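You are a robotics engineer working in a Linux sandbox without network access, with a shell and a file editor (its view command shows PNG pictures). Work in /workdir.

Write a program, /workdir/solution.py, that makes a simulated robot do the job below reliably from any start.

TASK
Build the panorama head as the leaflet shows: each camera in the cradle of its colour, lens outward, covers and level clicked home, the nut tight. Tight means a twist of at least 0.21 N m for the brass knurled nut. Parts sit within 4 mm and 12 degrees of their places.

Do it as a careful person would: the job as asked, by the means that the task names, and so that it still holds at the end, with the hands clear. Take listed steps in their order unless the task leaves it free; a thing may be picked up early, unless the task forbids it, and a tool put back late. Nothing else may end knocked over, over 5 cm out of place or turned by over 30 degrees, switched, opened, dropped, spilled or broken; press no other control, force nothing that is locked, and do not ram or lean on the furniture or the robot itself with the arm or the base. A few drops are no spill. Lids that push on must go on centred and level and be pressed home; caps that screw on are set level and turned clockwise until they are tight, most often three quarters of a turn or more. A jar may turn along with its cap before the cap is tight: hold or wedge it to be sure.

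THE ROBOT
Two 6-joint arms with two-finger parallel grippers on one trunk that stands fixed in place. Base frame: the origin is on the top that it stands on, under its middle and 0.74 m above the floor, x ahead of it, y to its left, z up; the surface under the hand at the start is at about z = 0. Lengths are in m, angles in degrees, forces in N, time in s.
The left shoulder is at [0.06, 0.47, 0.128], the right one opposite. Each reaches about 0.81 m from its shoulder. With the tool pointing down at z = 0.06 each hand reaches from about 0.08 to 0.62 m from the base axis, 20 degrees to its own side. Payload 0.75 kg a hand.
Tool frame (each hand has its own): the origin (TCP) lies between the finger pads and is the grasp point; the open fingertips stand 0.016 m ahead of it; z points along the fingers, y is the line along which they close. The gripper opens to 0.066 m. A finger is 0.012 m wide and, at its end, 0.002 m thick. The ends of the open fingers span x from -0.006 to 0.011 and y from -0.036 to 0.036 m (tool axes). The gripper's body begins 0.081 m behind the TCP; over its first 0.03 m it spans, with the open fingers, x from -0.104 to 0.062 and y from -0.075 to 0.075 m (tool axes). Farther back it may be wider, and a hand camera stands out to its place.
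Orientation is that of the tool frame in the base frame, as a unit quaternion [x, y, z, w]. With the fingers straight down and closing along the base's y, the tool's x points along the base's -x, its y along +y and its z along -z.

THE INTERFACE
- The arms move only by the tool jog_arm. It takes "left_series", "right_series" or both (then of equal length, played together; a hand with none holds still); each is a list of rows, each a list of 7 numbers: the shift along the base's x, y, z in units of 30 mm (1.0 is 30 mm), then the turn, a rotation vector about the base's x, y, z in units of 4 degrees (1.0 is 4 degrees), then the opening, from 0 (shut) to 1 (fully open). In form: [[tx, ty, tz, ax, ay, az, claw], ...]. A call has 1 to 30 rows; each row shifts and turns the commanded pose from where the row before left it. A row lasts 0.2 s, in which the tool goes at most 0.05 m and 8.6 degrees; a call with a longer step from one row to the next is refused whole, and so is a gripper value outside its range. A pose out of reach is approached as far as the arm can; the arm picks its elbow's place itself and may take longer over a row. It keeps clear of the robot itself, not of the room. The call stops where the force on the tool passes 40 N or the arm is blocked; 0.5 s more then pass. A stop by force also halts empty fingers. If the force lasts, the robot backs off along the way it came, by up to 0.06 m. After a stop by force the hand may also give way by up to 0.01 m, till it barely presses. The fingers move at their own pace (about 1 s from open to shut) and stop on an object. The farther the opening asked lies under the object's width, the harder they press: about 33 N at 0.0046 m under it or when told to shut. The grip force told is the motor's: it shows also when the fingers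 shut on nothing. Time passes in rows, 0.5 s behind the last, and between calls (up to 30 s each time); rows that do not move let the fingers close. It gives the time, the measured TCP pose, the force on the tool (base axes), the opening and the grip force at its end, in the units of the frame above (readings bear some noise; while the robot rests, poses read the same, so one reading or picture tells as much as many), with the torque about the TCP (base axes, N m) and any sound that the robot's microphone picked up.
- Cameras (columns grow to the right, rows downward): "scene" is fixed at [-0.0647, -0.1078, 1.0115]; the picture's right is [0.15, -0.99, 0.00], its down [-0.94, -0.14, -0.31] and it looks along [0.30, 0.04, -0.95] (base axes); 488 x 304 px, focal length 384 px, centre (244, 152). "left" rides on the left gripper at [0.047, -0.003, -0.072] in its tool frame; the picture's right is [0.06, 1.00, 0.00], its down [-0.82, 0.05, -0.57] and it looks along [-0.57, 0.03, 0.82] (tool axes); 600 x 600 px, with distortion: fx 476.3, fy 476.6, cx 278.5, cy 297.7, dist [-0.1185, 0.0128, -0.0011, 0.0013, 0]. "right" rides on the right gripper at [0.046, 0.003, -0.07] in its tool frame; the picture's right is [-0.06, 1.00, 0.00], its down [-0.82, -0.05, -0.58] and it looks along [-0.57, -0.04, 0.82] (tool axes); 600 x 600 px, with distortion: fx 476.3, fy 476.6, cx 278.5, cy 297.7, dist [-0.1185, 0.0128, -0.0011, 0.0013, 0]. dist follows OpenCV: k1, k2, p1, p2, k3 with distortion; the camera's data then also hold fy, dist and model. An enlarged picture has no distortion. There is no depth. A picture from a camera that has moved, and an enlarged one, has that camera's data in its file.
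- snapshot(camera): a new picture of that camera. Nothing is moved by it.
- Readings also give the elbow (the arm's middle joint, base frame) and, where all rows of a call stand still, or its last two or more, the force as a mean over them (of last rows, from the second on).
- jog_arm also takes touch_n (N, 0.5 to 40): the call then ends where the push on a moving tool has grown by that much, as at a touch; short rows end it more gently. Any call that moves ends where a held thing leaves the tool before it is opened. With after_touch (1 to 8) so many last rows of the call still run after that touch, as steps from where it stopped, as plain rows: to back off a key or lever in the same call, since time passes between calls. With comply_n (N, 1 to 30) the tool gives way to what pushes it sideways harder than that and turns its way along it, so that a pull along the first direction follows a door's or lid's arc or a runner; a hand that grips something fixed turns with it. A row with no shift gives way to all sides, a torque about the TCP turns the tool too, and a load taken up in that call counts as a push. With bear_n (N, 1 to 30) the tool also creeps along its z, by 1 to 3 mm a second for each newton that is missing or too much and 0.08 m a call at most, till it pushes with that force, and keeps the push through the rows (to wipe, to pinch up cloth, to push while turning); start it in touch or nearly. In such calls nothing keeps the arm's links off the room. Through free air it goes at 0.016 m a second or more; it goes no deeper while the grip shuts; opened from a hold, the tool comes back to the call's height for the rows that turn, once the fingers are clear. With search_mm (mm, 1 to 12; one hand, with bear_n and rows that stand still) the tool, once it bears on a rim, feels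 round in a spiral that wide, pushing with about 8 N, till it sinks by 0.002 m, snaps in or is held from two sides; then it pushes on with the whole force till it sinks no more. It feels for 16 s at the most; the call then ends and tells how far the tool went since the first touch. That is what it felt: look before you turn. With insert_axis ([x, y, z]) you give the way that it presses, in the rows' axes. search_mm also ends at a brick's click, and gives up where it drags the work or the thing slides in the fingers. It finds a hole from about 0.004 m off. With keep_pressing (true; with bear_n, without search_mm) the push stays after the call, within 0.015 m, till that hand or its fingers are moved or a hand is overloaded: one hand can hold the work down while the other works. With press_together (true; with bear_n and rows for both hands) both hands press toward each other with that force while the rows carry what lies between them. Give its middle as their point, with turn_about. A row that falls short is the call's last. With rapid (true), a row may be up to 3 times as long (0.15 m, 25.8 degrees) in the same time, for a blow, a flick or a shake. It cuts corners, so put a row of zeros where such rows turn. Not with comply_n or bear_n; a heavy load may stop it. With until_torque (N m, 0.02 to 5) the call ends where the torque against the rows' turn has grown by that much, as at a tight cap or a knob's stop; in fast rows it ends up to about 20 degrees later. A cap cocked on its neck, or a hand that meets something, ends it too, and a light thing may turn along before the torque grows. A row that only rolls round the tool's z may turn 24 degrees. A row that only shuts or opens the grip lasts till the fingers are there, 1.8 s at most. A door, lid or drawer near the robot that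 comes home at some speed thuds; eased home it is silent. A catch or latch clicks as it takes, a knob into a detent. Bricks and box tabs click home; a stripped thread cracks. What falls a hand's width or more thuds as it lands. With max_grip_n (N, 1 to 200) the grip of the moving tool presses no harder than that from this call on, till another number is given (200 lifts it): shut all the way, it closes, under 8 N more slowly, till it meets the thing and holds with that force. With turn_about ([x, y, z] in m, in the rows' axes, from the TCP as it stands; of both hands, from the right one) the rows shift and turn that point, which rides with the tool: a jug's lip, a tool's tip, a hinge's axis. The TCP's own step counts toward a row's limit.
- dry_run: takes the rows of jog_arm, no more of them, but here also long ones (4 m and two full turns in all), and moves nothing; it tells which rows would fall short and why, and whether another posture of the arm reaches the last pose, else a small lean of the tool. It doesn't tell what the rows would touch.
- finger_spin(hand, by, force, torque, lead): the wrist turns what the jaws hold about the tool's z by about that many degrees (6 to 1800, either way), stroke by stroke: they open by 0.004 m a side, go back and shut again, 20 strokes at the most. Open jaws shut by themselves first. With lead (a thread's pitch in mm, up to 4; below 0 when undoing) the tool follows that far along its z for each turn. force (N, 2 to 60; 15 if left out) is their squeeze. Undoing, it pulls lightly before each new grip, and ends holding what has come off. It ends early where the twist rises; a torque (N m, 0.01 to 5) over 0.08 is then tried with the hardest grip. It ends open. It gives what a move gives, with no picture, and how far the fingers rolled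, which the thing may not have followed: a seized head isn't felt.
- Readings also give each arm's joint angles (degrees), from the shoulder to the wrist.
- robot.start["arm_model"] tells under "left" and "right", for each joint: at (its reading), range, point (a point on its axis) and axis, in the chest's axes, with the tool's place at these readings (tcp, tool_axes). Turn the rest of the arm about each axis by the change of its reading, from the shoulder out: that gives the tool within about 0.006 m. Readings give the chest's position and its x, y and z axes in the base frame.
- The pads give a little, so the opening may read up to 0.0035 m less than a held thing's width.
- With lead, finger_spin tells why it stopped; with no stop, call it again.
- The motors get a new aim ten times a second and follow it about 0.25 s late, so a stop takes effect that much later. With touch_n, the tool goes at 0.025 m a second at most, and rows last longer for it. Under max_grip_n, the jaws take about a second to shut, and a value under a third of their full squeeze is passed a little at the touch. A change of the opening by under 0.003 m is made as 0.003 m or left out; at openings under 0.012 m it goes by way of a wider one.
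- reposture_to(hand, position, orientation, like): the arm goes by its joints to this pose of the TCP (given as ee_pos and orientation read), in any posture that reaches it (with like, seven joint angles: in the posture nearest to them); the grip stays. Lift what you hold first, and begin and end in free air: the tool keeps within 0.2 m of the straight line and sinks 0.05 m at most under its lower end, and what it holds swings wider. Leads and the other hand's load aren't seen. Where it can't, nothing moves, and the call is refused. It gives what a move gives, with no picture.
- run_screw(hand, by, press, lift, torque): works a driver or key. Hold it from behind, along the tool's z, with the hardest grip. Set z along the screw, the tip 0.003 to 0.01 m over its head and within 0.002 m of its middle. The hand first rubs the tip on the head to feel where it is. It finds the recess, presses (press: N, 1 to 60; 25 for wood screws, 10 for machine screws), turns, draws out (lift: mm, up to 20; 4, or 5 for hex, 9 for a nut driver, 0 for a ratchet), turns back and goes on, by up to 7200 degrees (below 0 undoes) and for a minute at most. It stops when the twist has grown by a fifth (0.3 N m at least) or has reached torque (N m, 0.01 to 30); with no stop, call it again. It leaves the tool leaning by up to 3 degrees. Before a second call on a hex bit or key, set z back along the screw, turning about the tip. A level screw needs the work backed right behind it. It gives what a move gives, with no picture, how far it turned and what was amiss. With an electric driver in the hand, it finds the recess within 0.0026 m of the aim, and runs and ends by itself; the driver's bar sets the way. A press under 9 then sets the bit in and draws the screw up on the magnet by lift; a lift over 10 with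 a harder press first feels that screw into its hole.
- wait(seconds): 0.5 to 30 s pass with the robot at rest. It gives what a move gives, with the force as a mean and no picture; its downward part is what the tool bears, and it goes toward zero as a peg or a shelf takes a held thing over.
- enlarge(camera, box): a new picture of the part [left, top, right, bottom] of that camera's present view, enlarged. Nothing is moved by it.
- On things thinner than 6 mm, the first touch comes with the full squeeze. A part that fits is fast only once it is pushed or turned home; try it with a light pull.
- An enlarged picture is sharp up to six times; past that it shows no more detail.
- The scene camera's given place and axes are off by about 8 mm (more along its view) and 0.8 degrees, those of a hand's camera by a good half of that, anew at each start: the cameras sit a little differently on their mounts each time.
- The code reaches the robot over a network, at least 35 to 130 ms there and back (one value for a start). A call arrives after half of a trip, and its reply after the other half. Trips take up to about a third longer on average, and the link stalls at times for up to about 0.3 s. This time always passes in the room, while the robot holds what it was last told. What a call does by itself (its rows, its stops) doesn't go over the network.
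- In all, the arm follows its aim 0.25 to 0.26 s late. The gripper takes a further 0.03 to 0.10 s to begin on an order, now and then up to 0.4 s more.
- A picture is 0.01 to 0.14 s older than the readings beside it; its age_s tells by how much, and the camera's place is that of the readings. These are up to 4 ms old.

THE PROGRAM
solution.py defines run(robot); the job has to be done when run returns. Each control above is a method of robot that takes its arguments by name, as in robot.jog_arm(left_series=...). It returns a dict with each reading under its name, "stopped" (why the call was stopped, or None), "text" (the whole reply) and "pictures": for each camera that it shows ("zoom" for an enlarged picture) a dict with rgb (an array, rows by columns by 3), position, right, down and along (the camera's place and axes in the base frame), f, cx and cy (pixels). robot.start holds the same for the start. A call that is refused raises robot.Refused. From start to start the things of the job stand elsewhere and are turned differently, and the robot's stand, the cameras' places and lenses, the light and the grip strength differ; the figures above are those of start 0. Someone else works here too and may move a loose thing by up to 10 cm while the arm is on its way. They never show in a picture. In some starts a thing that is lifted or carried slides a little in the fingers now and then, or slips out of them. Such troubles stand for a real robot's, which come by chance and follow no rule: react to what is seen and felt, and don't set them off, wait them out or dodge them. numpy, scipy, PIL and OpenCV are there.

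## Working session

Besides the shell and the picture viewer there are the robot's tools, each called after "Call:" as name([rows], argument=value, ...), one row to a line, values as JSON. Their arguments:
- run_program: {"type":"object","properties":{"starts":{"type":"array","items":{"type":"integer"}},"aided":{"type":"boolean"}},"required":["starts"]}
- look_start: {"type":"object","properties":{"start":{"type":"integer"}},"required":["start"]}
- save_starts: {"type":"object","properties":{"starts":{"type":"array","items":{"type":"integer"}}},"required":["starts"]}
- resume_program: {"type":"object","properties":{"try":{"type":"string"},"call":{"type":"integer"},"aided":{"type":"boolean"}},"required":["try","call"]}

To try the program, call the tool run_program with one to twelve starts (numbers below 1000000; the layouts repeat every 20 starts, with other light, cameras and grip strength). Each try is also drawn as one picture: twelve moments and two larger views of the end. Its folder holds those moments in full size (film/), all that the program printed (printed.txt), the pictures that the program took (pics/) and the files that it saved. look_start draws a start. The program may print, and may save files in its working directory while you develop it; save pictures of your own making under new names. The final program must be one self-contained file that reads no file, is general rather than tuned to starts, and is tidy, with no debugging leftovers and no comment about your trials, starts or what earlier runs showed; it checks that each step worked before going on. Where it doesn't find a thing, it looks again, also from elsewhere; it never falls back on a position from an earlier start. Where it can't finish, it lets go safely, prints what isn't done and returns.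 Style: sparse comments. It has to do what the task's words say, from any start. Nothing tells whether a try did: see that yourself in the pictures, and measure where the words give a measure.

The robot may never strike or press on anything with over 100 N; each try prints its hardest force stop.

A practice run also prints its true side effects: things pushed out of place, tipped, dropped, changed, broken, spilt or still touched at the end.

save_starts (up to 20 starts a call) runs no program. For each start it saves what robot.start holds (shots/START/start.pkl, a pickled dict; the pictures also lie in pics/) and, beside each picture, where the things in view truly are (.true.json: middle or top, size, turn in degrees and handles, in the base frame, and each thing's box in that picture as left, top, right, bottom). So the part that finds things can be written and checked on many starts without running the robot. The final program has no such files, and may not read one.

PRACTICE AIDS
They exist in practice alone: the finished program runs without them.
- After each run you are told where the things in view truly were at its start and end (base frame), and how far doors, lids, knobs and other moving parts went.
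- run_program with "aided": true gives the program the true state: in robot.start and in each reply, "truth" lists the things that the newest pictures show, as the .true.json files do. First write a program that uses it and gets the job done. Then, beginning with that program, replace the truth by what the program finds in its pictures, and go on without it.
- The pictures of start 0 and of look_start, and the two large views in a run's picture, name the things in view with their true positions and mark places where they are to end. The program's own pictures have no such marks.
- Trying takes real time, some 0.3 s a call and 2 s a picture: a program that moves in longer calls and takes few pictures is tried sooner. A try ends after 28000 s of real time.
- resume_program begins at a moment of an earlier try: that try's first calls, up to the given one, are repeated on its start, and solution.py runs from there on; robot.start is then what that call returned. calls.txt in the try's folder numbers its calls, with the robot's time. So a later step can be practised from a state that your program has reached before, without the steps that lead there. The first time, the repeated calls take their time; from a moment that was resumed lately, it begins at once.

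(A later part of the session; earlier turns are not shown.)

```bash
cd /workdir; cat dev/g_find.py dev/h_plan.py | grep -v "^\s*note("
```

```text
# --------------------------------------------------------------- searching

def plan_grid(x_range, y_range, z, step):
    x, y = np.meshgrid(np.arange(*x_range, step), np.arange(*y_range, step), indexing="ij")
    return np.dstack([x, y, np.full_like(x, z)])


TABLE = plan_grid((-0.03, 0.58), (-0.48, 0.49), 0.01, 0.03).reshape(-1, 3)


def coverage(camera, fingers):
    """How well a hand's camera shows each point of the table, past the fingers."""
    X = apply(inv(camera), TABLE)
    distance = np.linalg.norm(X, axis=1)
    rays = X / np.maximum(X[:, 2:], 1e-3)
    framed = np.abs(rays[:, :2]).max(1) < 0.6
    framed[framed] = fingers.cast(rays[framed])[2] < 0
    return framed * np.clip((0.6 - distance) / 0.15, 0, 1) * np.clip((camera[2, 3] / distance - 0.5) / 0.2, 0, 1)


def resample(view, points):
    """The picture's colours at points of the room, and which of these it shows."""
    X = apply(inv(view.at), points)
    uv = view.project(X)
    return view.sample(uv), view.inside(uv, 1) & (X[..., 2] > 0.01)


def find_head(views, filled=()):
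    """The likeliest pose of the head in pictures, by the three coloured cradles, and its score."""
    step = 2.5 * MM
    grid = plan_grid((0.05, 0.62), (-0.3, 0.3), 0.02, step)
    samples = [(*resample(view, grid), view.light) for view in views]
    count = np.maximum(sum(shown for _, shown, _ in samples), 1)
    maps = {colour: sum(likeness(rgb, colour, light) * shown for rgb, shown, light in samples) / count for colour in COLOURS}
    maps = {colour: cv2.dilate(plan.astype(np.float32), np.ones((3, 3))) for colour, plan in maps.items()}
    best = (-1.0, None)
    for yaw in np.arange(0, 360, 6) * DEG:
        scores = []
        for colour, at in CRADLES.items():
            rim, hole = np.zeros((2, 71, 71), np.float32)
            for image, ring, width in ((rim, oblong(63, 31, 2, 0), 1), (hole, oblong(44, 8, 2, 0), -1)):
                corners = apply(pose(R=rz(yaw)) @ at, ring * MM)[:, 1::-1] / step + 35
                cv2.drawContours(image, [np.round(corners).astype(np.int32)], 0, 1.0, width)
            scores.append(cv2.filter2D(maps[colour], -1, rim / rim.sum() - 0.5 * (colour not in filled) * hole / hole.sum()))
        total = np.mean(scores, 0) * 0.6 + np.min(scores, 0) * 0.4
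        i, j = np.unravel_index(total.argmax(), total.shape)
        if total[i, j] > best[0]:
            best = (float(total[i, j]), pose([*grid[i, j, :2], 0], rz(yaw)))
    return best[1], best[0]


def find_leaflet(views):
    """The leaflet's board: the slope on which the pictures' fine detail agrees."""
    step = 4 * MM
    feet, sides, ups = np.arange(0.42, 0.64, step / 2), np.arange(-0.44, 0.44, step), np.arange(0.01, 0.15, step)
    x, y, s = np.meshgrid(feet, sides, ups, indexing="ij")
    points = np.stack([x + s * math.cos(SLOPE), y, s * math.sin(SLOPE)], -1).reshape(len(feet), -1, 3)
    total, squares, count = np.zeros((3, *points.shape[:2]), np.float32)
    for view in views:
        grey = np.log(view.rgb.mean(2) + 20)
        detail = np.tanh((cv2.GaussianBlur(grey, (0, 0), 2) - cv2.GaussianBlur(grey, (0, 0), 6)) / 0.05)
        X = apply(inv(view.at), points)
        uv = view.project(X).astype(np.float32)
        free = cv2.remap(view.free, uv[..., 0] / 2, uv[..., 1] / 2, cv2.INTER_NEAREST) * (X[..., 2] > 0.05)
        value = cv2.remap(detail, uv[..., 0], uv[..., 1], cv2.INTER_LINEAR) * free
        total, squares, count = total + value, squares + value ** 2, count + free
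    agreed = ((total ** 2 - squares) / (count * (count - 1) + 2)).reshape(x.shape).mean(2)
    window = np.ones(int(0.42 / step))
    best = (0.0, None)
    for yaw, k in itertools.product(np.arange(-12, 12.1, 0.5) * DEG, range(len(feet))):
        rows = np.clip(np.round(k - sides * math.tan(yaw) * 2 / step).astype(int), 0, len(feet) - 1)
        sums = np.convolve(agreed[rows, np.arange(len(sides))], window, "same") / len(window)
        if sums.max() > best[0]:
            middle = np.mean(sides[sums > 0.985 * sums.max()])
            best = (sums.max(), easel([feet[k] - middle * math.tan(yaw), middle], yaw, 0.48))
    return best[1], best[0]


MARKS = {"cell": ["yellow"], "cover": ["black"], "clamp": ["orange"], "nut": ["brass"], "level": ["lime", "white"],
         "tube": ["bore", "edge"], **{colour + " camera": [colour] for colour in COLOURS}}
FLAT = spread(np.array([4, 4, 0.5]) * MM, np.array([0.1, 0.1, 3]) * DEG)
NEAR = spread(np.array([2, 2, 0.5]) * MM, np.array([1, 1, 3]) * DEG)
PLAIN = 0.72  # the merit at which a find needs no closer look
LAYERS = PAINTS[:PAINT["finger"]] + ("edge", "tray")


def evidence(view):
    """At half size, how far each pixel speaks for or against each paint and an edge, from -1 to 1."""
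    rgb = cv2.resize(view.rgb, None, fx=0.5, fy=0.5, interpolation=cv2.INTER_AREA)
    like = {paint: likeness(rgb, paint, view.light) for paint in LAYERS[:PAINT["bore"]]}
    peak, grey = rgb.max(2) / view.light, rgb.mean(2)
    like["brass"] = like["knurl"] = np.maximum(like["brass"], like["knurl"])
    like["yellow"] *= np.clip((peak - 0.28) / 0.15, 0, 1)
    like["black"] = np.maximum(like["black"], np.clip((0.42 - peak) / 0.15, 0, 1) * (1 - like["green"] - like["blue"]))
    around = cv2.medianBlur(np.clip(grey, 0, 255).astype(np.uint8), 41) + 5.0
    like["white"] *= 0.45 + 0.55 * np.clip((grey / around - 1.02) / 0.1, 0, 1)
    like["steel"] = 0.25 + 0.25 * like["steel"]
    like["bore"] = np.clip((0.62 - grey / view.light) / 0.25, 0, 1)
    logs = np.log(cv2.GaussianBlur(rgb, (0, 0), 0.7) + 20)
    slope = np.hypot(cv2.Sobel(logs, -1, 1, 0), cv2.Sobel(logs, -1, 0, 1)).max(2) / 8
    like["edge"] = 0.25 + 0.75 * np.clip((slope - 0.015) / 0.05, 0, 1)
    green = cv2.GaussianBlur(logs[..., 1] - (logs[..., 0] + logs[..., 2]) / 2, (0, 0), 1.2)
    like["tray"] = np.clip((green - 0.02) / 0.04, 0, 1)
    return np.array([np.round(200 * like[layer] - 100) for layer in LAYERS], np.int8)


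def directions(count):
    k = np.arange(count) + 0.5
    z, turn = 1 - 2 * k / count, k * math.pi * (3 - math.sqrt(5))
    return np.c_[np.sqrt(1 - z * z) * np.cos(turn), np.sqrt(1 - z * z) * np.sin(turn), z]


WAYS = directions(240)


@functools.cache
def aspects(mesh):
    """For each way of looking at a mesh: points on it about its centre, their layers and the area of each."""
    distance, size = 0.35, 48
    view = View(dict(rgb=np.zeros((4 * size, 4 * size, 3)), f=1.85 * size * distance / mesh.radius, cx=2 * size, cy=2 * size,
                     right=EX, down=EY, along=EZ, position=np.zeros(3)))
    rays = view.rays(np.mgrid[:size, :size].reshape(2, -1).T * 4.0)
    points, layers, areas = [], [], []
    for way in WAYS:
        R = rot(unit(np.cross(way, -EZ)) * math.acos(-way[2]))
        T = pose(distance * EZ - R @ mesh.centre, R)
        backdrop = Backdrop([(mesh, T)])
        depth, paint, body = backdrop.cast(rays)
        hits = np.flatnonzero(body == 0)
        some = hits[(np.arange(64) * 0.618034 % 1 * len(hits)).astype(int)]
        rim = contour(view, mesh, T, backdrop, 64).points
        inside = apply(inv(T), rays[some] * depth[some, None])
        points.append(np.vstack([inside, rim[np.arange(32) * len(rim) // 32]]) - mesh.centre)
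        layers.append(np.r_[paint[some], [LAYERS.index("edge")] * 32])
        area = len(hits) * (4 * distance / view.f) ** 2
        areas.append(np.r_[[area / 64] * 64, [math.sqrt(area) * 10 * MM / 32] * 32])
    return np.array(points, np.float32), np.array(layers), np.array(areas, np.float32) / MM ** 2


def full_score(mesh):
    _, layers, areas = aspects(mesh)
    return (areas * np.select([layers == PAINT["white"], layers == PAINT["steel"]], [0.4, 0], 1)).sum(1).mean()


def rotations(vectors):
    angle = np.linalg.norm(vectors, axis=1)[:, None, None] + 1e-9
    K = np.cross(vectors[:, None], -UP) / angle
    return UP + np.sin(angle) * K + (1 - np.cos(angle)) * K @ K


def disc(size):
    return cv2.getStructuringElement(cv2.MORPH_ELLIPSE, (size, size))


RING = disc(9) - np.pad(disc(7), 1)


class Search:
    """Finds things in a set of calibrated pictures."""

    def __init__(self, scene, views):
        self.scene, self.views = scene, views
        self.random = np.random.default_rng(len(views))
        fixtures = [apply(at, np.vstack([oblong(2 * x, 2 * y, radius, level) for level in np.linspace(-z, z, 25)]))
                    for at, (x, y, z), radius in scene.fixtures]
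        for view in views:
            fingers = [apply(view.tool @ pose([0, side * view.opening / 2, 0]), mesh.verts) for side, mesh in FINGERS.items()]
            view.free = (self.cover(view, fingers + fixtures, 4) == 0).astype(np.float32)
            view.evidence = evidence(view) * (view.free > 0)

    @staticmethod
    def cover(view, hulls, margin):
        """A mask, at half size, of the hulls of sets of points."""
        mask, eye = np.zeros(view.size[::-1] // 2, np.uint8), inv(view.at)
        for points in hulls:
            X = apply(eye, points)
            X = X[X[:, 2] > 0.005]
            if len(X) > 2:
                cv2.fillConvexPoly(mask, cv2.convexHull(np.clip(view.project(X) / 2, -9999, 9999).astype(np.int32)), 1)
        return cv2.dilate(mask, np.ones((2 * margin + 1, 2 * margin + 1)))

    def hide(self, thing):
        """A known thing may hide any other, and its own colours and edges speak for no other."""
        mesh, T = thing.kind.mesh, thing.T
        corners = apply(T, mesh.verts)[mesh.tris]
        floor = np.isin(mesh.labels, [PAINT["steel"], PAINT["tray"]]) & (corners[:, 0, 2] < 0.02) & (mesh.normals[:, 2] > 0.99)
        for view in self.views:
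            shown = (mesh.normals @ apply(inv(T), view.at[:3, 3]) > mesh.levels) & ~floor
            for label in set(mesh.labels[shown]):
                mask = self.cover(view, corners[shown & (mesh.labels == label)], 1) > 0
                own = {PAINTS[label], "edge", "bore", "white"} | (WARM if PAINTS[label] in WARM else set())
                own |= {"black"} if PAINTS[label] not in ("white", "tray") else set()
                view.evidence[:, mask] = np.maximum(view.evidence[:, mask], 0) * [[layer not in own] for layer in LAYERS]

    def hide_all(self):
        for thing in self.scene.standing():
            self.hide(thing)

    def votes(self, grid, layer):
        """How well the pictures agree that a layer shows at the points of a grid."""
        total, count = np.zeros((2, *grid.shape[:2]), np.float32)
        for view in self.views:
            X = apply(inv(view.at), grid)
            u, v = np.moveaxis((view.project(X) / 2 - 0.25).astype(np.float32), -1, 0)
            image = view.evidence[LAYERS.index(layer)].astype(np.float32) / 100
            weight = (X[..., 2] > 0.03) * np.minimum(0.35 / np.linalg.norm(X, axis=-1), 1) ** 2
            total += cv2.remap(image, u, v, cv2.INTER_LINEAR) * weight
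            count += cv2.remap(view.free, u, v, cv2.INTER_LINEAR) * weight
        return total / (count + 0.7)

    def witnesses(self, middle, radius, count):
        """The pictures that show a place best."""
        def worth(view):
            X = apply(inv(view.at), middle + 0.7 * radius * WAYS[::12])
            uv = view.project(X)
            uv = uv[view.inside(uv, 1) & (X[:, 2] > 0.03)].astype(int) // 2
            return (view.free[uv[:, 1], uv[:, 0]].sum() / len(X)) ** 2 * min(0.3 / norm(X[0]), 1.2)
        ranked = sorted(((worth(view), k) for k, view in enumerate(self.views)), reverse=True)
        return [self.views[k] for value, k in ranked[:count] if value > 0.12]

    def find_trays(self):
        step = 3 * MM
        grid = plan_grid((0, 0.7), (-0.5, 0.5), 6 * MM, step)
        votes, found = self.votes(grid, "tray"), []
        insets = np.array([-16, -6, -2, 2, 6, 16, 40])
        rings = np.array([outline(oblong(1, 1, 0, 0, 1)[::2], 0.07) * [213 - 2 * d, 273 - 2 * d, 0] for d in insets]) * MM

        def score(middles, turns):
            places = (rings.reshape(-1, 3) @ turns.transpose(0, 2, 1) + middles[:, None] - grid[0, 0]) / step
            values = cv2.remap(votes, *places[..., 1::-1].astype(np.float32).transpose(2, 0, 1), cv2.INTER_LINEAR)
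            return (values.reshape(len(turns), len(insets), -1).mean(2) * np.sign(insets)).mean(1)

        broad = cv2.GaussianBlur(votes + 1, (0, 0), 0.06 / step, borderType=cv2.BORDER_CONSTANT)
        for _ in TRAY_KINDS:
            seed = grid[np.unravel_index(broad.argmax(), broad.shape)]
            middles = (seed + self.random.normal(0, 0.015, (360, 3))) * [1, 1, 0]
            middle, R, value = self.climb(score, middles, np.array(spins(360)), True)
            if value > 0.4:
                found.append(pose(middle, R))
            broad[np.linalg.norm(grid - middle, axis=2) < 0.22] = 0
        frames = np.array([apply(at, oblong(42, 21, 2, 10) * MM) for at in HOLDERS])
        options = [(self.votes(apply(T @ pose(R=R), frames), "tray").mean(), k, T @ pose(R=R))
                   for k, T in enumerate(found) for R in spins(2)]
        _, first, holding = min(options, key=lambda option: option[0], default=(0, 0, None))
        self.scene.trays = [Thing(TRAY_KINDS[0], holding) if k == first else Thing(TRAY_KINDS[1], T) for k, T in enumerate(found)]

    def seeds(self, kind, count):
        """Points where the kind's colours show from all sides. Broad patches, as of a cloth, count for less."""
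        def blurred(planes, width):
            return np.array([cv2.GaussianBlur(plane, (0, 0), width) for plane in planes])

        grids = np.array([plan_grid((-0.05, 0.66), (-0.56, 0.56), z * MM, 4 * MM) for z in (8, 16, 26, 40, 60, 76)])
        allowed = Obstacles([self.scene.leaflet]).distances(grids.reshape(-1, 3))[0].reshape(grids.shape[:3]) > 2 * MM
        for layer in MARKS[kind.name]:
            votes = blurred([self.votes(grid, layer) for grid in grids], 2.5 if layer == "edge" else 1.0)
            if layer == "bore":
                votes -= np.minimum(blurred(votes, 5) + 0.7, [cv2.dilate(plane, RING) + 0.2 for plane in votes])
            votes = np.maximum(votes, 0) * allowed
            for plane in votes:
                plane *= 1 - 0.6 * cv2.dilate(cv2.erode(np.sign(plane), disc(15)), disc(23))
            for _ in range(count):
                index = np.unravel_index(votes.argmax(), votes.shape)
                if votes[index] > 0:
                    yield grids[index]
                votes[:, np.linalg.norm(grids[0, ..., :2] - grids[index][:2], axis=2) < max(16 * MM, kind.mesh.radius / 2)] = 0

    def scores(self, mesh, middles, turns, views):
        """The area, in square mm, that speaks for each pose less what speaks against it."""
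        points, layers, areas = aspects(mesh)
        total = 0.0
        for view in views:
            eye = inv(view.at)
            way = (((view.at[:3, 3] - middles)[:, None] @ turns)[:, 0] @ WAYS.T).argmax(1)
            X = points[way] @ (eye[:3, :3] @ turns).transpose(0, 2, 1).astype(np.float32) + apply(eye, middles)[:, None]
< truncated lines 277-315 >
...sh, self.witnesses(seed, kind.mesh.radius, 6)
        if len(views) < 2:
            return 0.0, None
        score = functools.partial(self.scores, mesh, views=views)
        guesses = []
        for rest, floor in itertools.product(kind.rests, self.scene.floors(seed[:2])):
            middles = np.tile(apply(kind.resting(seed, rest, floor), mesh.centre), (72, 1))
            middles[24:, :2] += self.random.normal(0, 0.3 * mesh.radius, (48, 2))
            guesses.append(self.climb(score, middles, np.array([R @ rest for R in spins(24)] * 3), True))
        top = max(guesses, key=lambda guess: guess[2])
        options = []
        for guess in guesses:
            if guess is top or guess[2] > 0.7 * top[2]:
                merit, thing = self.judge(kind, guess, views, spread(np.array([3, 3, 0.4]) * MM, np.array([0.5, 0.5, 8]) * DEG))
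                options.append((merit + 0.04, thing))
        if max(merit for merit, _ in options) < 0.92:
            loose = [top]
            for _ in range(3):
                turns = rotations(WAYS[self.random.integers(len(WAYS), size=500)] * self.random.random((500, 1)) ** 0.4 * math.pi)
                middles = top[0] + (seed - top[0]) * self.random.random((500, 1)) + self.random.normal(0, 2 * MM, (500, 3))
                loose.append(self.climb(score, middles, turns, False))
            options += [self.judge(kind, guess, views, spread(4 * MM, 10 * DEG)) for guess in loose]
        merit, best = max(options, key=lambda option: option[0])
        if merit < 0.3:
            return merit, best
        self.scene.untwin(views, best, NEAR, 3 * MM, 0.0)
        lead = best.lead
        merit, best = self.judge(kind, (best.middle, best.T[:3, :3], merit), views, NEAR)
        best.lead = lead
        mistakes = sum(other is kind and norm(place - best.middle) < 15 * MM for other, place in self.scene.mirages)
        return merit - 0.1 * mistakes, best

    def taken(self, point):
        parts = [s for thing in self.scene.things for s in thing.solids()]
        return bool(parts) and Obstacles(parts).distances(point[None]).min() < 2 * MM

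    def find(self, kind, count, least, hints=()):
        """Adds up to so many things of a kind to the scene; returns where doubtful ones may lie."""
        doubtful, places = [], []
        for seed in itertools.chain(hints, self.seeds(kind, 2 * count + 6)):
            merit, thing = (0.0, None) if count == 0 or self.taken(seed) else self.identify(kind, seed)
            if merit > PLAIN:
                count -= self.accept(thing)
            elif merit > 0.3:
                doubtful.append((merit, thing))
        for merit, thing in sorted(doubtful, key=lambda option: -option[0]):
            if count and merit > least:
                count -= self.accept(thing)
            elif all(norm(thing.middle - place) > 20 * MM for place in places):
                places.append(thing.middle)
        return places[:count + 1] if count else []

    def accept(self, thing):
        if self.taken(thing.middle):
            return False
        self.scene.things.append(thing)
        self.hide(thing)
        return True

    def shows(self, thing, doubt, wide=3 * MM):
        """The share of a thing's outline that the pictures show in its place; None if they don't show that place."""
        views, before = self.witnesses(thing.middle, min(thing.kind.mesh.radius, 0.06), 4), thing.local
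        if len(views) < 2:
            return None
        found = self.scene.fuse(views, thing, doubt, wide)
        if found < 0.55:
            thing.local = before
        return found

    def misses(self, thing, doubt):
        found = self.shows(thing, doubt)
        return found is not None and found < 0.55

    def find_head(self, filled):
        head = self.scene.head
        before, head.local = head.local, find_head(self.views, filled)[0]
        self.scene.fuse(self.witnesses(head.middle, 0.06, 4), head, 4 * FLAT, 10 * MM)
        if (self.shows(head, FLAT) or 0) < 0.55:
            head.local = before
            return False
        return True


# ---------------------------------------------------------------- planning

CRUISE = 0.13


def posture_cost(q):
    """How far joint angles are from comfortable ones; infinite outside their range."""
    d = np.degrees(q)
    elbow_out = -norm(UPPER_ARM) * np.sin(q[..., 1] + 11 * DEG) * np.abs(np.sin(q[..., 0]))
    cost = ((np.maximum(48 - d[..., 2], 0) / 12) ** 2 + (np.maximum(d[..., 4] - 106, 0) / 8) ** 2
            + (np.maximum(40 - d[..., 4], 0) / 12) ** 2 + (d[..., 3] / 90) ** 2 + (d[..., 5] / 165) ** 6
            + (np.maximum(d[..., 2] - 139, 0) / 6) ** 2 + (np.maximum(elbow_out - 0.06, 0) / 0.025) ** 2)
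    return np.where(((q > JOINT_LOW) & (q < JOINT_HIGH)).all(-1), cost, np.inf)


def raised(arm, q, points, height):
    """The joint angles that bring the points of the tool above a height: by the shoulder as far as that
    keeps the elbow clear of a wall behind it, then by the elbow."""
    q, limit = q.copy(), min(q[1], -24 * DEG)
    for _ in range(12):
        heights = apply(arm.model.tool(q), points)[:, 2]
        if heights.min() > height - 1 * MM:
            break
        slopes = arm.jacobian(q, points[heights.argmin()])[2]
        way = np.eye(6)[1] if q[1] > limit else np.array([0, 0, 1, 0, -math.cos(q[3]) * (q[4] < 100 * DEG), 0])
        q -= way * min((height - heights.min()) / max(-slopes @ way, 0.1), 15 * DEG)
        q[1] = max(q[1], limit)
    return q


def joint_path(a, b, pace):
    """Eased steps between joint angles, in which the tool goes about that far at most."""
    length = np.abs((b - a) * [0.5, 0.5, 0.4, 0.3, 0.3, 0.2]).max()
    return list(a + np.outer(eased(int(1.3 * length / pace) + 3), b - a)) if length > 0.05 * MM else []


def past_trunk(arm, first, last, points):
    """Postures that lead the hand round the trunk: straight, or with the waist turning after or before the rest."""
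    def room(way):
        angles = np.vstack([np.linspace(a, b, 9) for a, b in itertools.pairwise(way)])
        return min(0.1, *(np.hypot(*apply(arm.model.tool(q), points)[:, :2].T).min() for q in angles))
    return max([first, last], [first, np.r_[first[0], last[1:]], last], [first, np.r_[last[0], first[1:]], last], key=room)


class Stances:
    """The cost of each grasp of a thing at one pose, for one arm. Collisions are checked on demand.

    With entry, the thing is set down from that far above; without, it is picked up."""

    def __init__(self, arm, thing, T, obstacles, entry=None, symmetry=None, grasps=None, upright=25 * DEG):
        self.arm, self.thing, self.obstacles, self.entry = arm, thing, obstacles, entry
        self.least = 1 * MM if grasps is None else -3 * MM
        kind = thing.kind
        self.poses = np.array([T @ pose(R=R) for R in symmetry or kind.symmetry])
        self.widths = kind.widths if grasps is None else np.full(len(grasps), arm.opening + 1.5 * MM)
        self.tools = self.poses[:, None] @ (kind.grasps if grasps is None else grasps)
        lean = np.arccos(np.clip(-self.tools[..., 2, 2], -1, 1))
        self.cost = np.where(lean < 64 * DEG, (lean / upright) ** 2 + (self.tools[..., 2, 1] / 0.3) ** 2, np.inf)
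        some = np.isfinite(self.cost)
        angles = [arm.model.rough_joints(T) for T in self.course(self.tools[some])]
        self.cost[some] += np.max([posture_cost(q) for q in angles], 0)
        self.cost[some] += np.where(np.ptp(angles, axis=0)[:, 5] < math.pi, 0, np.inf)
        self.openings = {}

    def course(self, tool):
        """The tool at the thing, and at the ends of its straight ways in and out."""
        above, back = tool.copy(), tool.copy()
        if self.entry is not None:
            above[..., 2, 3] += self.entry + 4 * MM
            return [tool, above]
        above[..., 2, 3] += 20 * MM
        back[..., :3, 3] -= tool[..., :3, 2] * 40 * MM
        return [tool, above, back]

    def checked(self, grasp):
        """Whether the best way to take that grasp has been checked before; if not, it is now."""
        index = (int(self.cost[:, grasp].argmin()), grasp)
        if index in self.openings:
            return True
        self.openings[index], penalty = self.check(index)
        self.cost[index] += penalty
        return False

    def check(self, index):
        arm, (tool, *ends), width = self.arm, self.course(self.tools[index]), self.widths[index[1]]
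        angles = [arm.solve(T) for T in [tool] + ends]
        if any(q is None for q in angles):
            return width, np.inf
        shut = hand_points(width, body=False)
        room = self.obstacles.clearance(apply(tool, shut[0]), shut[1])
        own = Obstacles(self.thing.solids(self.poses[index[0]]))
        beside = np.argsort(own.distances(apply(tool, PAD)[None])[:, 0])[1:]
        room = own.distances(apply(tool, shut[0]), beside).min(initial=room)
        way = [tool] + [nudged(tool, gap(tool, end) * t) for end in ends for t in (0.25, 0.6, 1)]
        for q in angles[1:]:
            high = raised(arm, q, shut[0][::12], CRUISE)
            way += [arm.model.tool(q + (high - q) * t) for t in (0.3, 0.65, 1)]
        best = (width, np.inf)
        for spare, extra in ((14 * MM, 0), (8 * MM, 0.5)) if self.entry is None else ((8 * MM, 0),):
            opening = min(OPENING, width + spare)
            points, padding = hand_points(opening)
            least = room
            for T in way:
                if least > self.least:
                    least = min(least, self.obstacles.clearance(apply(T, points), padding))
            penalty = extra + (max(4.5 * MM - least, 0) / (2 * MM)) ** 2 if least > self.least else np.inf
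            if penalty < best[1]:
                best = (opening, penalty)
            if penalty < 0.5:
                break
        eye = (ends[-1] @ arm.model.mount)[:3, 3]
        sight = np.linspace(eye, apply(tool, PAD), 12)[:8]
        return best[0], best[1] + (max(25 * MM - self.obstacles.clearance(sight), 0) / (12 * MM)) ** 2

    def choice(self, grasp):
        """The thing's pose, the tool's pose and the opening for the best way to take a grasp."""
        index = (int(self.cost[:, grasp].argmin()), grasp)
        return self.poses[index[0]], self.tools[index], self.openings[index]


def best_grasp(stances, costs=0.0, limit=np.inf):
    """The grasp that suits all stances best, and its cost."""
    while True:
        total = costs + sum(s.cost.min(0) for s in stances)
        grasp = int(total.argmin())
        if not total[grasp] < limit:
            return None, np.inf
        if all(s.checked(grasp) for s in stances):
            return grasp, float(total[grasp])


@dataclass
class Leg:
    """One carry: an arm, its stances for picking, a grasp, and whether it ends at the goal or at a stopover."""
    cost: float
    arm: Arm = None
    pick: Stances = None
    grasp: int = None
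    direct: bool = False
    stopover: np.ndarray = None


def free_spots(obstacles, kind):
    """Up to three clear places on the table, near where both arms reach."""
    spots = plan_grid((0.14, 0.45), (-0.39, 0.4), 6 * MM, 0.03).reshape(-1, 3)
    spots = spots[obstacles.distances(spots).min(0) > kind.mesh.radius + 22 * MM, :2]
    chosen = []
    for xy in sorted(spots, key=lambda xy: norm((xy - [0.2, 0]) * [1, 1.5])):
        if len(chosen) < 3 and all(norm(xy - other) > 0.07 for other in chosen):
            chosen.append(xy)
    return chosen


def plan_carry(scene, thing, step, shunned):
    """The first leg of the best way to bring a thing to its seat: at once, by way of an upright stopover or,
    failing these, with any grasp that helps to right it."""
    kind, arms, obstacles = thing.kind, scene.arms, scene.obstacles([thing])
    picks = [Stances(arm, thing, thing.T, obstacles, upright=35 * DEG) for arm in arms]
    for pick, (arm, tool) in itertools.product(picks, shunned):
        if arm is pick.arm and norm(tool[:3, 3] - thing.middle) < 0.05:
            pick.cost += 3 * ((pick.tools[..., :3, :3] * tool[:3, :3]).sum((-1, -2)) > 2.8)
    places = [Stances(arm, thing, step.goal_for(arm), obstacles, step.entry, upright=step.upright) for arm in arms]
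    best, firm = Leg(np.inf), np.where(kind.costs < SPARE, kind.costs, np.inf)
    for pick, place in zip(picks, places):
        grasp, cost = best_grasp([pick, place], firm, best.cost)
        if grasp is not None:
            best = Leg(cost, pick.arm, pick, grasp, True)
    detour = 5.0
    if best.cost < detour + 2:
        return best
    for xy, heading in itertools.product(free_spots(obstacles, kind), spins(1 if kind.round else 12)):
        stop = kind.resting(xy, heading)
        second = min(best_grasp([Stances(place.arm, thing, stop, obstacles, upright=35 * DEG), place],
                                firm, best.cost - detour)[1] for place in places)
        for pick in picks if second + detour < best.cost else ():
            down = Stances(pick.arm, thing, stop, obstacles, 5 * MM, upright=35 * DEG)
            grasp, first = best_grasp([pick, down], kind.costs, best.cost - detour - second)
            if grasp is not None:
                best = Leg(first + second + detour, pick.arm, pick, grasp, False, stop)
    for pick in () if best.arm else picks:
        grasp, cost = best_grasp([pick], kind.costs + 30 + np.arccos(-kind.grasps[:, 2, 2].clip(-1, 1)) / (8 * DEG), best.cost)
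        if grasp is not None:
            best = Leg(cost, pick.arm, pick, grasp)
    return best


def plan_landing(scene, thing, goal, entry, upright):
    """The cost and the best of the equal poses in which a thing, as it is held, can reach a goal."""
    options = Stances(thing.parent, thing, goal, scene.obstacles(), entry, grasps=inv(thing.local)[None], upright=upright)
    grasp, cost = best_grasp([options])
    return cost, None if grasp is None else options.choice(0)[0]


def plan_stop(scene, thing):
    """Where a held thing can be let go: as nearly upright as the hand can bring it, and steady if that can be."""
    kind = thing.kind
    turns = [(0, heading @ rest) for rest in kind.rests for heading in spins(12)]
    turns += [(4, pointing(heading * DEG, lean * DEG) @ thing.local[:3, :3])
              for heading in range(0, 360, 30) for lean in range(-60, 61, 10)]
    points, padding = hand_points(thing.parent.opening + 9 * MM)
    options = []
    for xy, (unsteady, R) in itertools.product(free_spots(scene.obstacles(), kind), turns):
        stop = kind.resting(xy, R)
        drop = max(0.0, 1 * MM - (apply(stop @ inv(thing.local), points)[:, 2] - padding).min())
        options.append((unsteady + tilt_of(stop) / (8 * DEG) + drop / (3 * MM), shifted(stop, drop * EZ)))
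    best = (np.inf, None)
    for extra, stop in sorted(options, key=lambda option: option[0]):
        if extra < best[0]:
            cost, stop = plan_landing(scene, thing, stop, 5 * MM, 35 * DEG)
            best = min(best, (cost + extra, stop), key=lambda option: option[0])
    return best[1]
```

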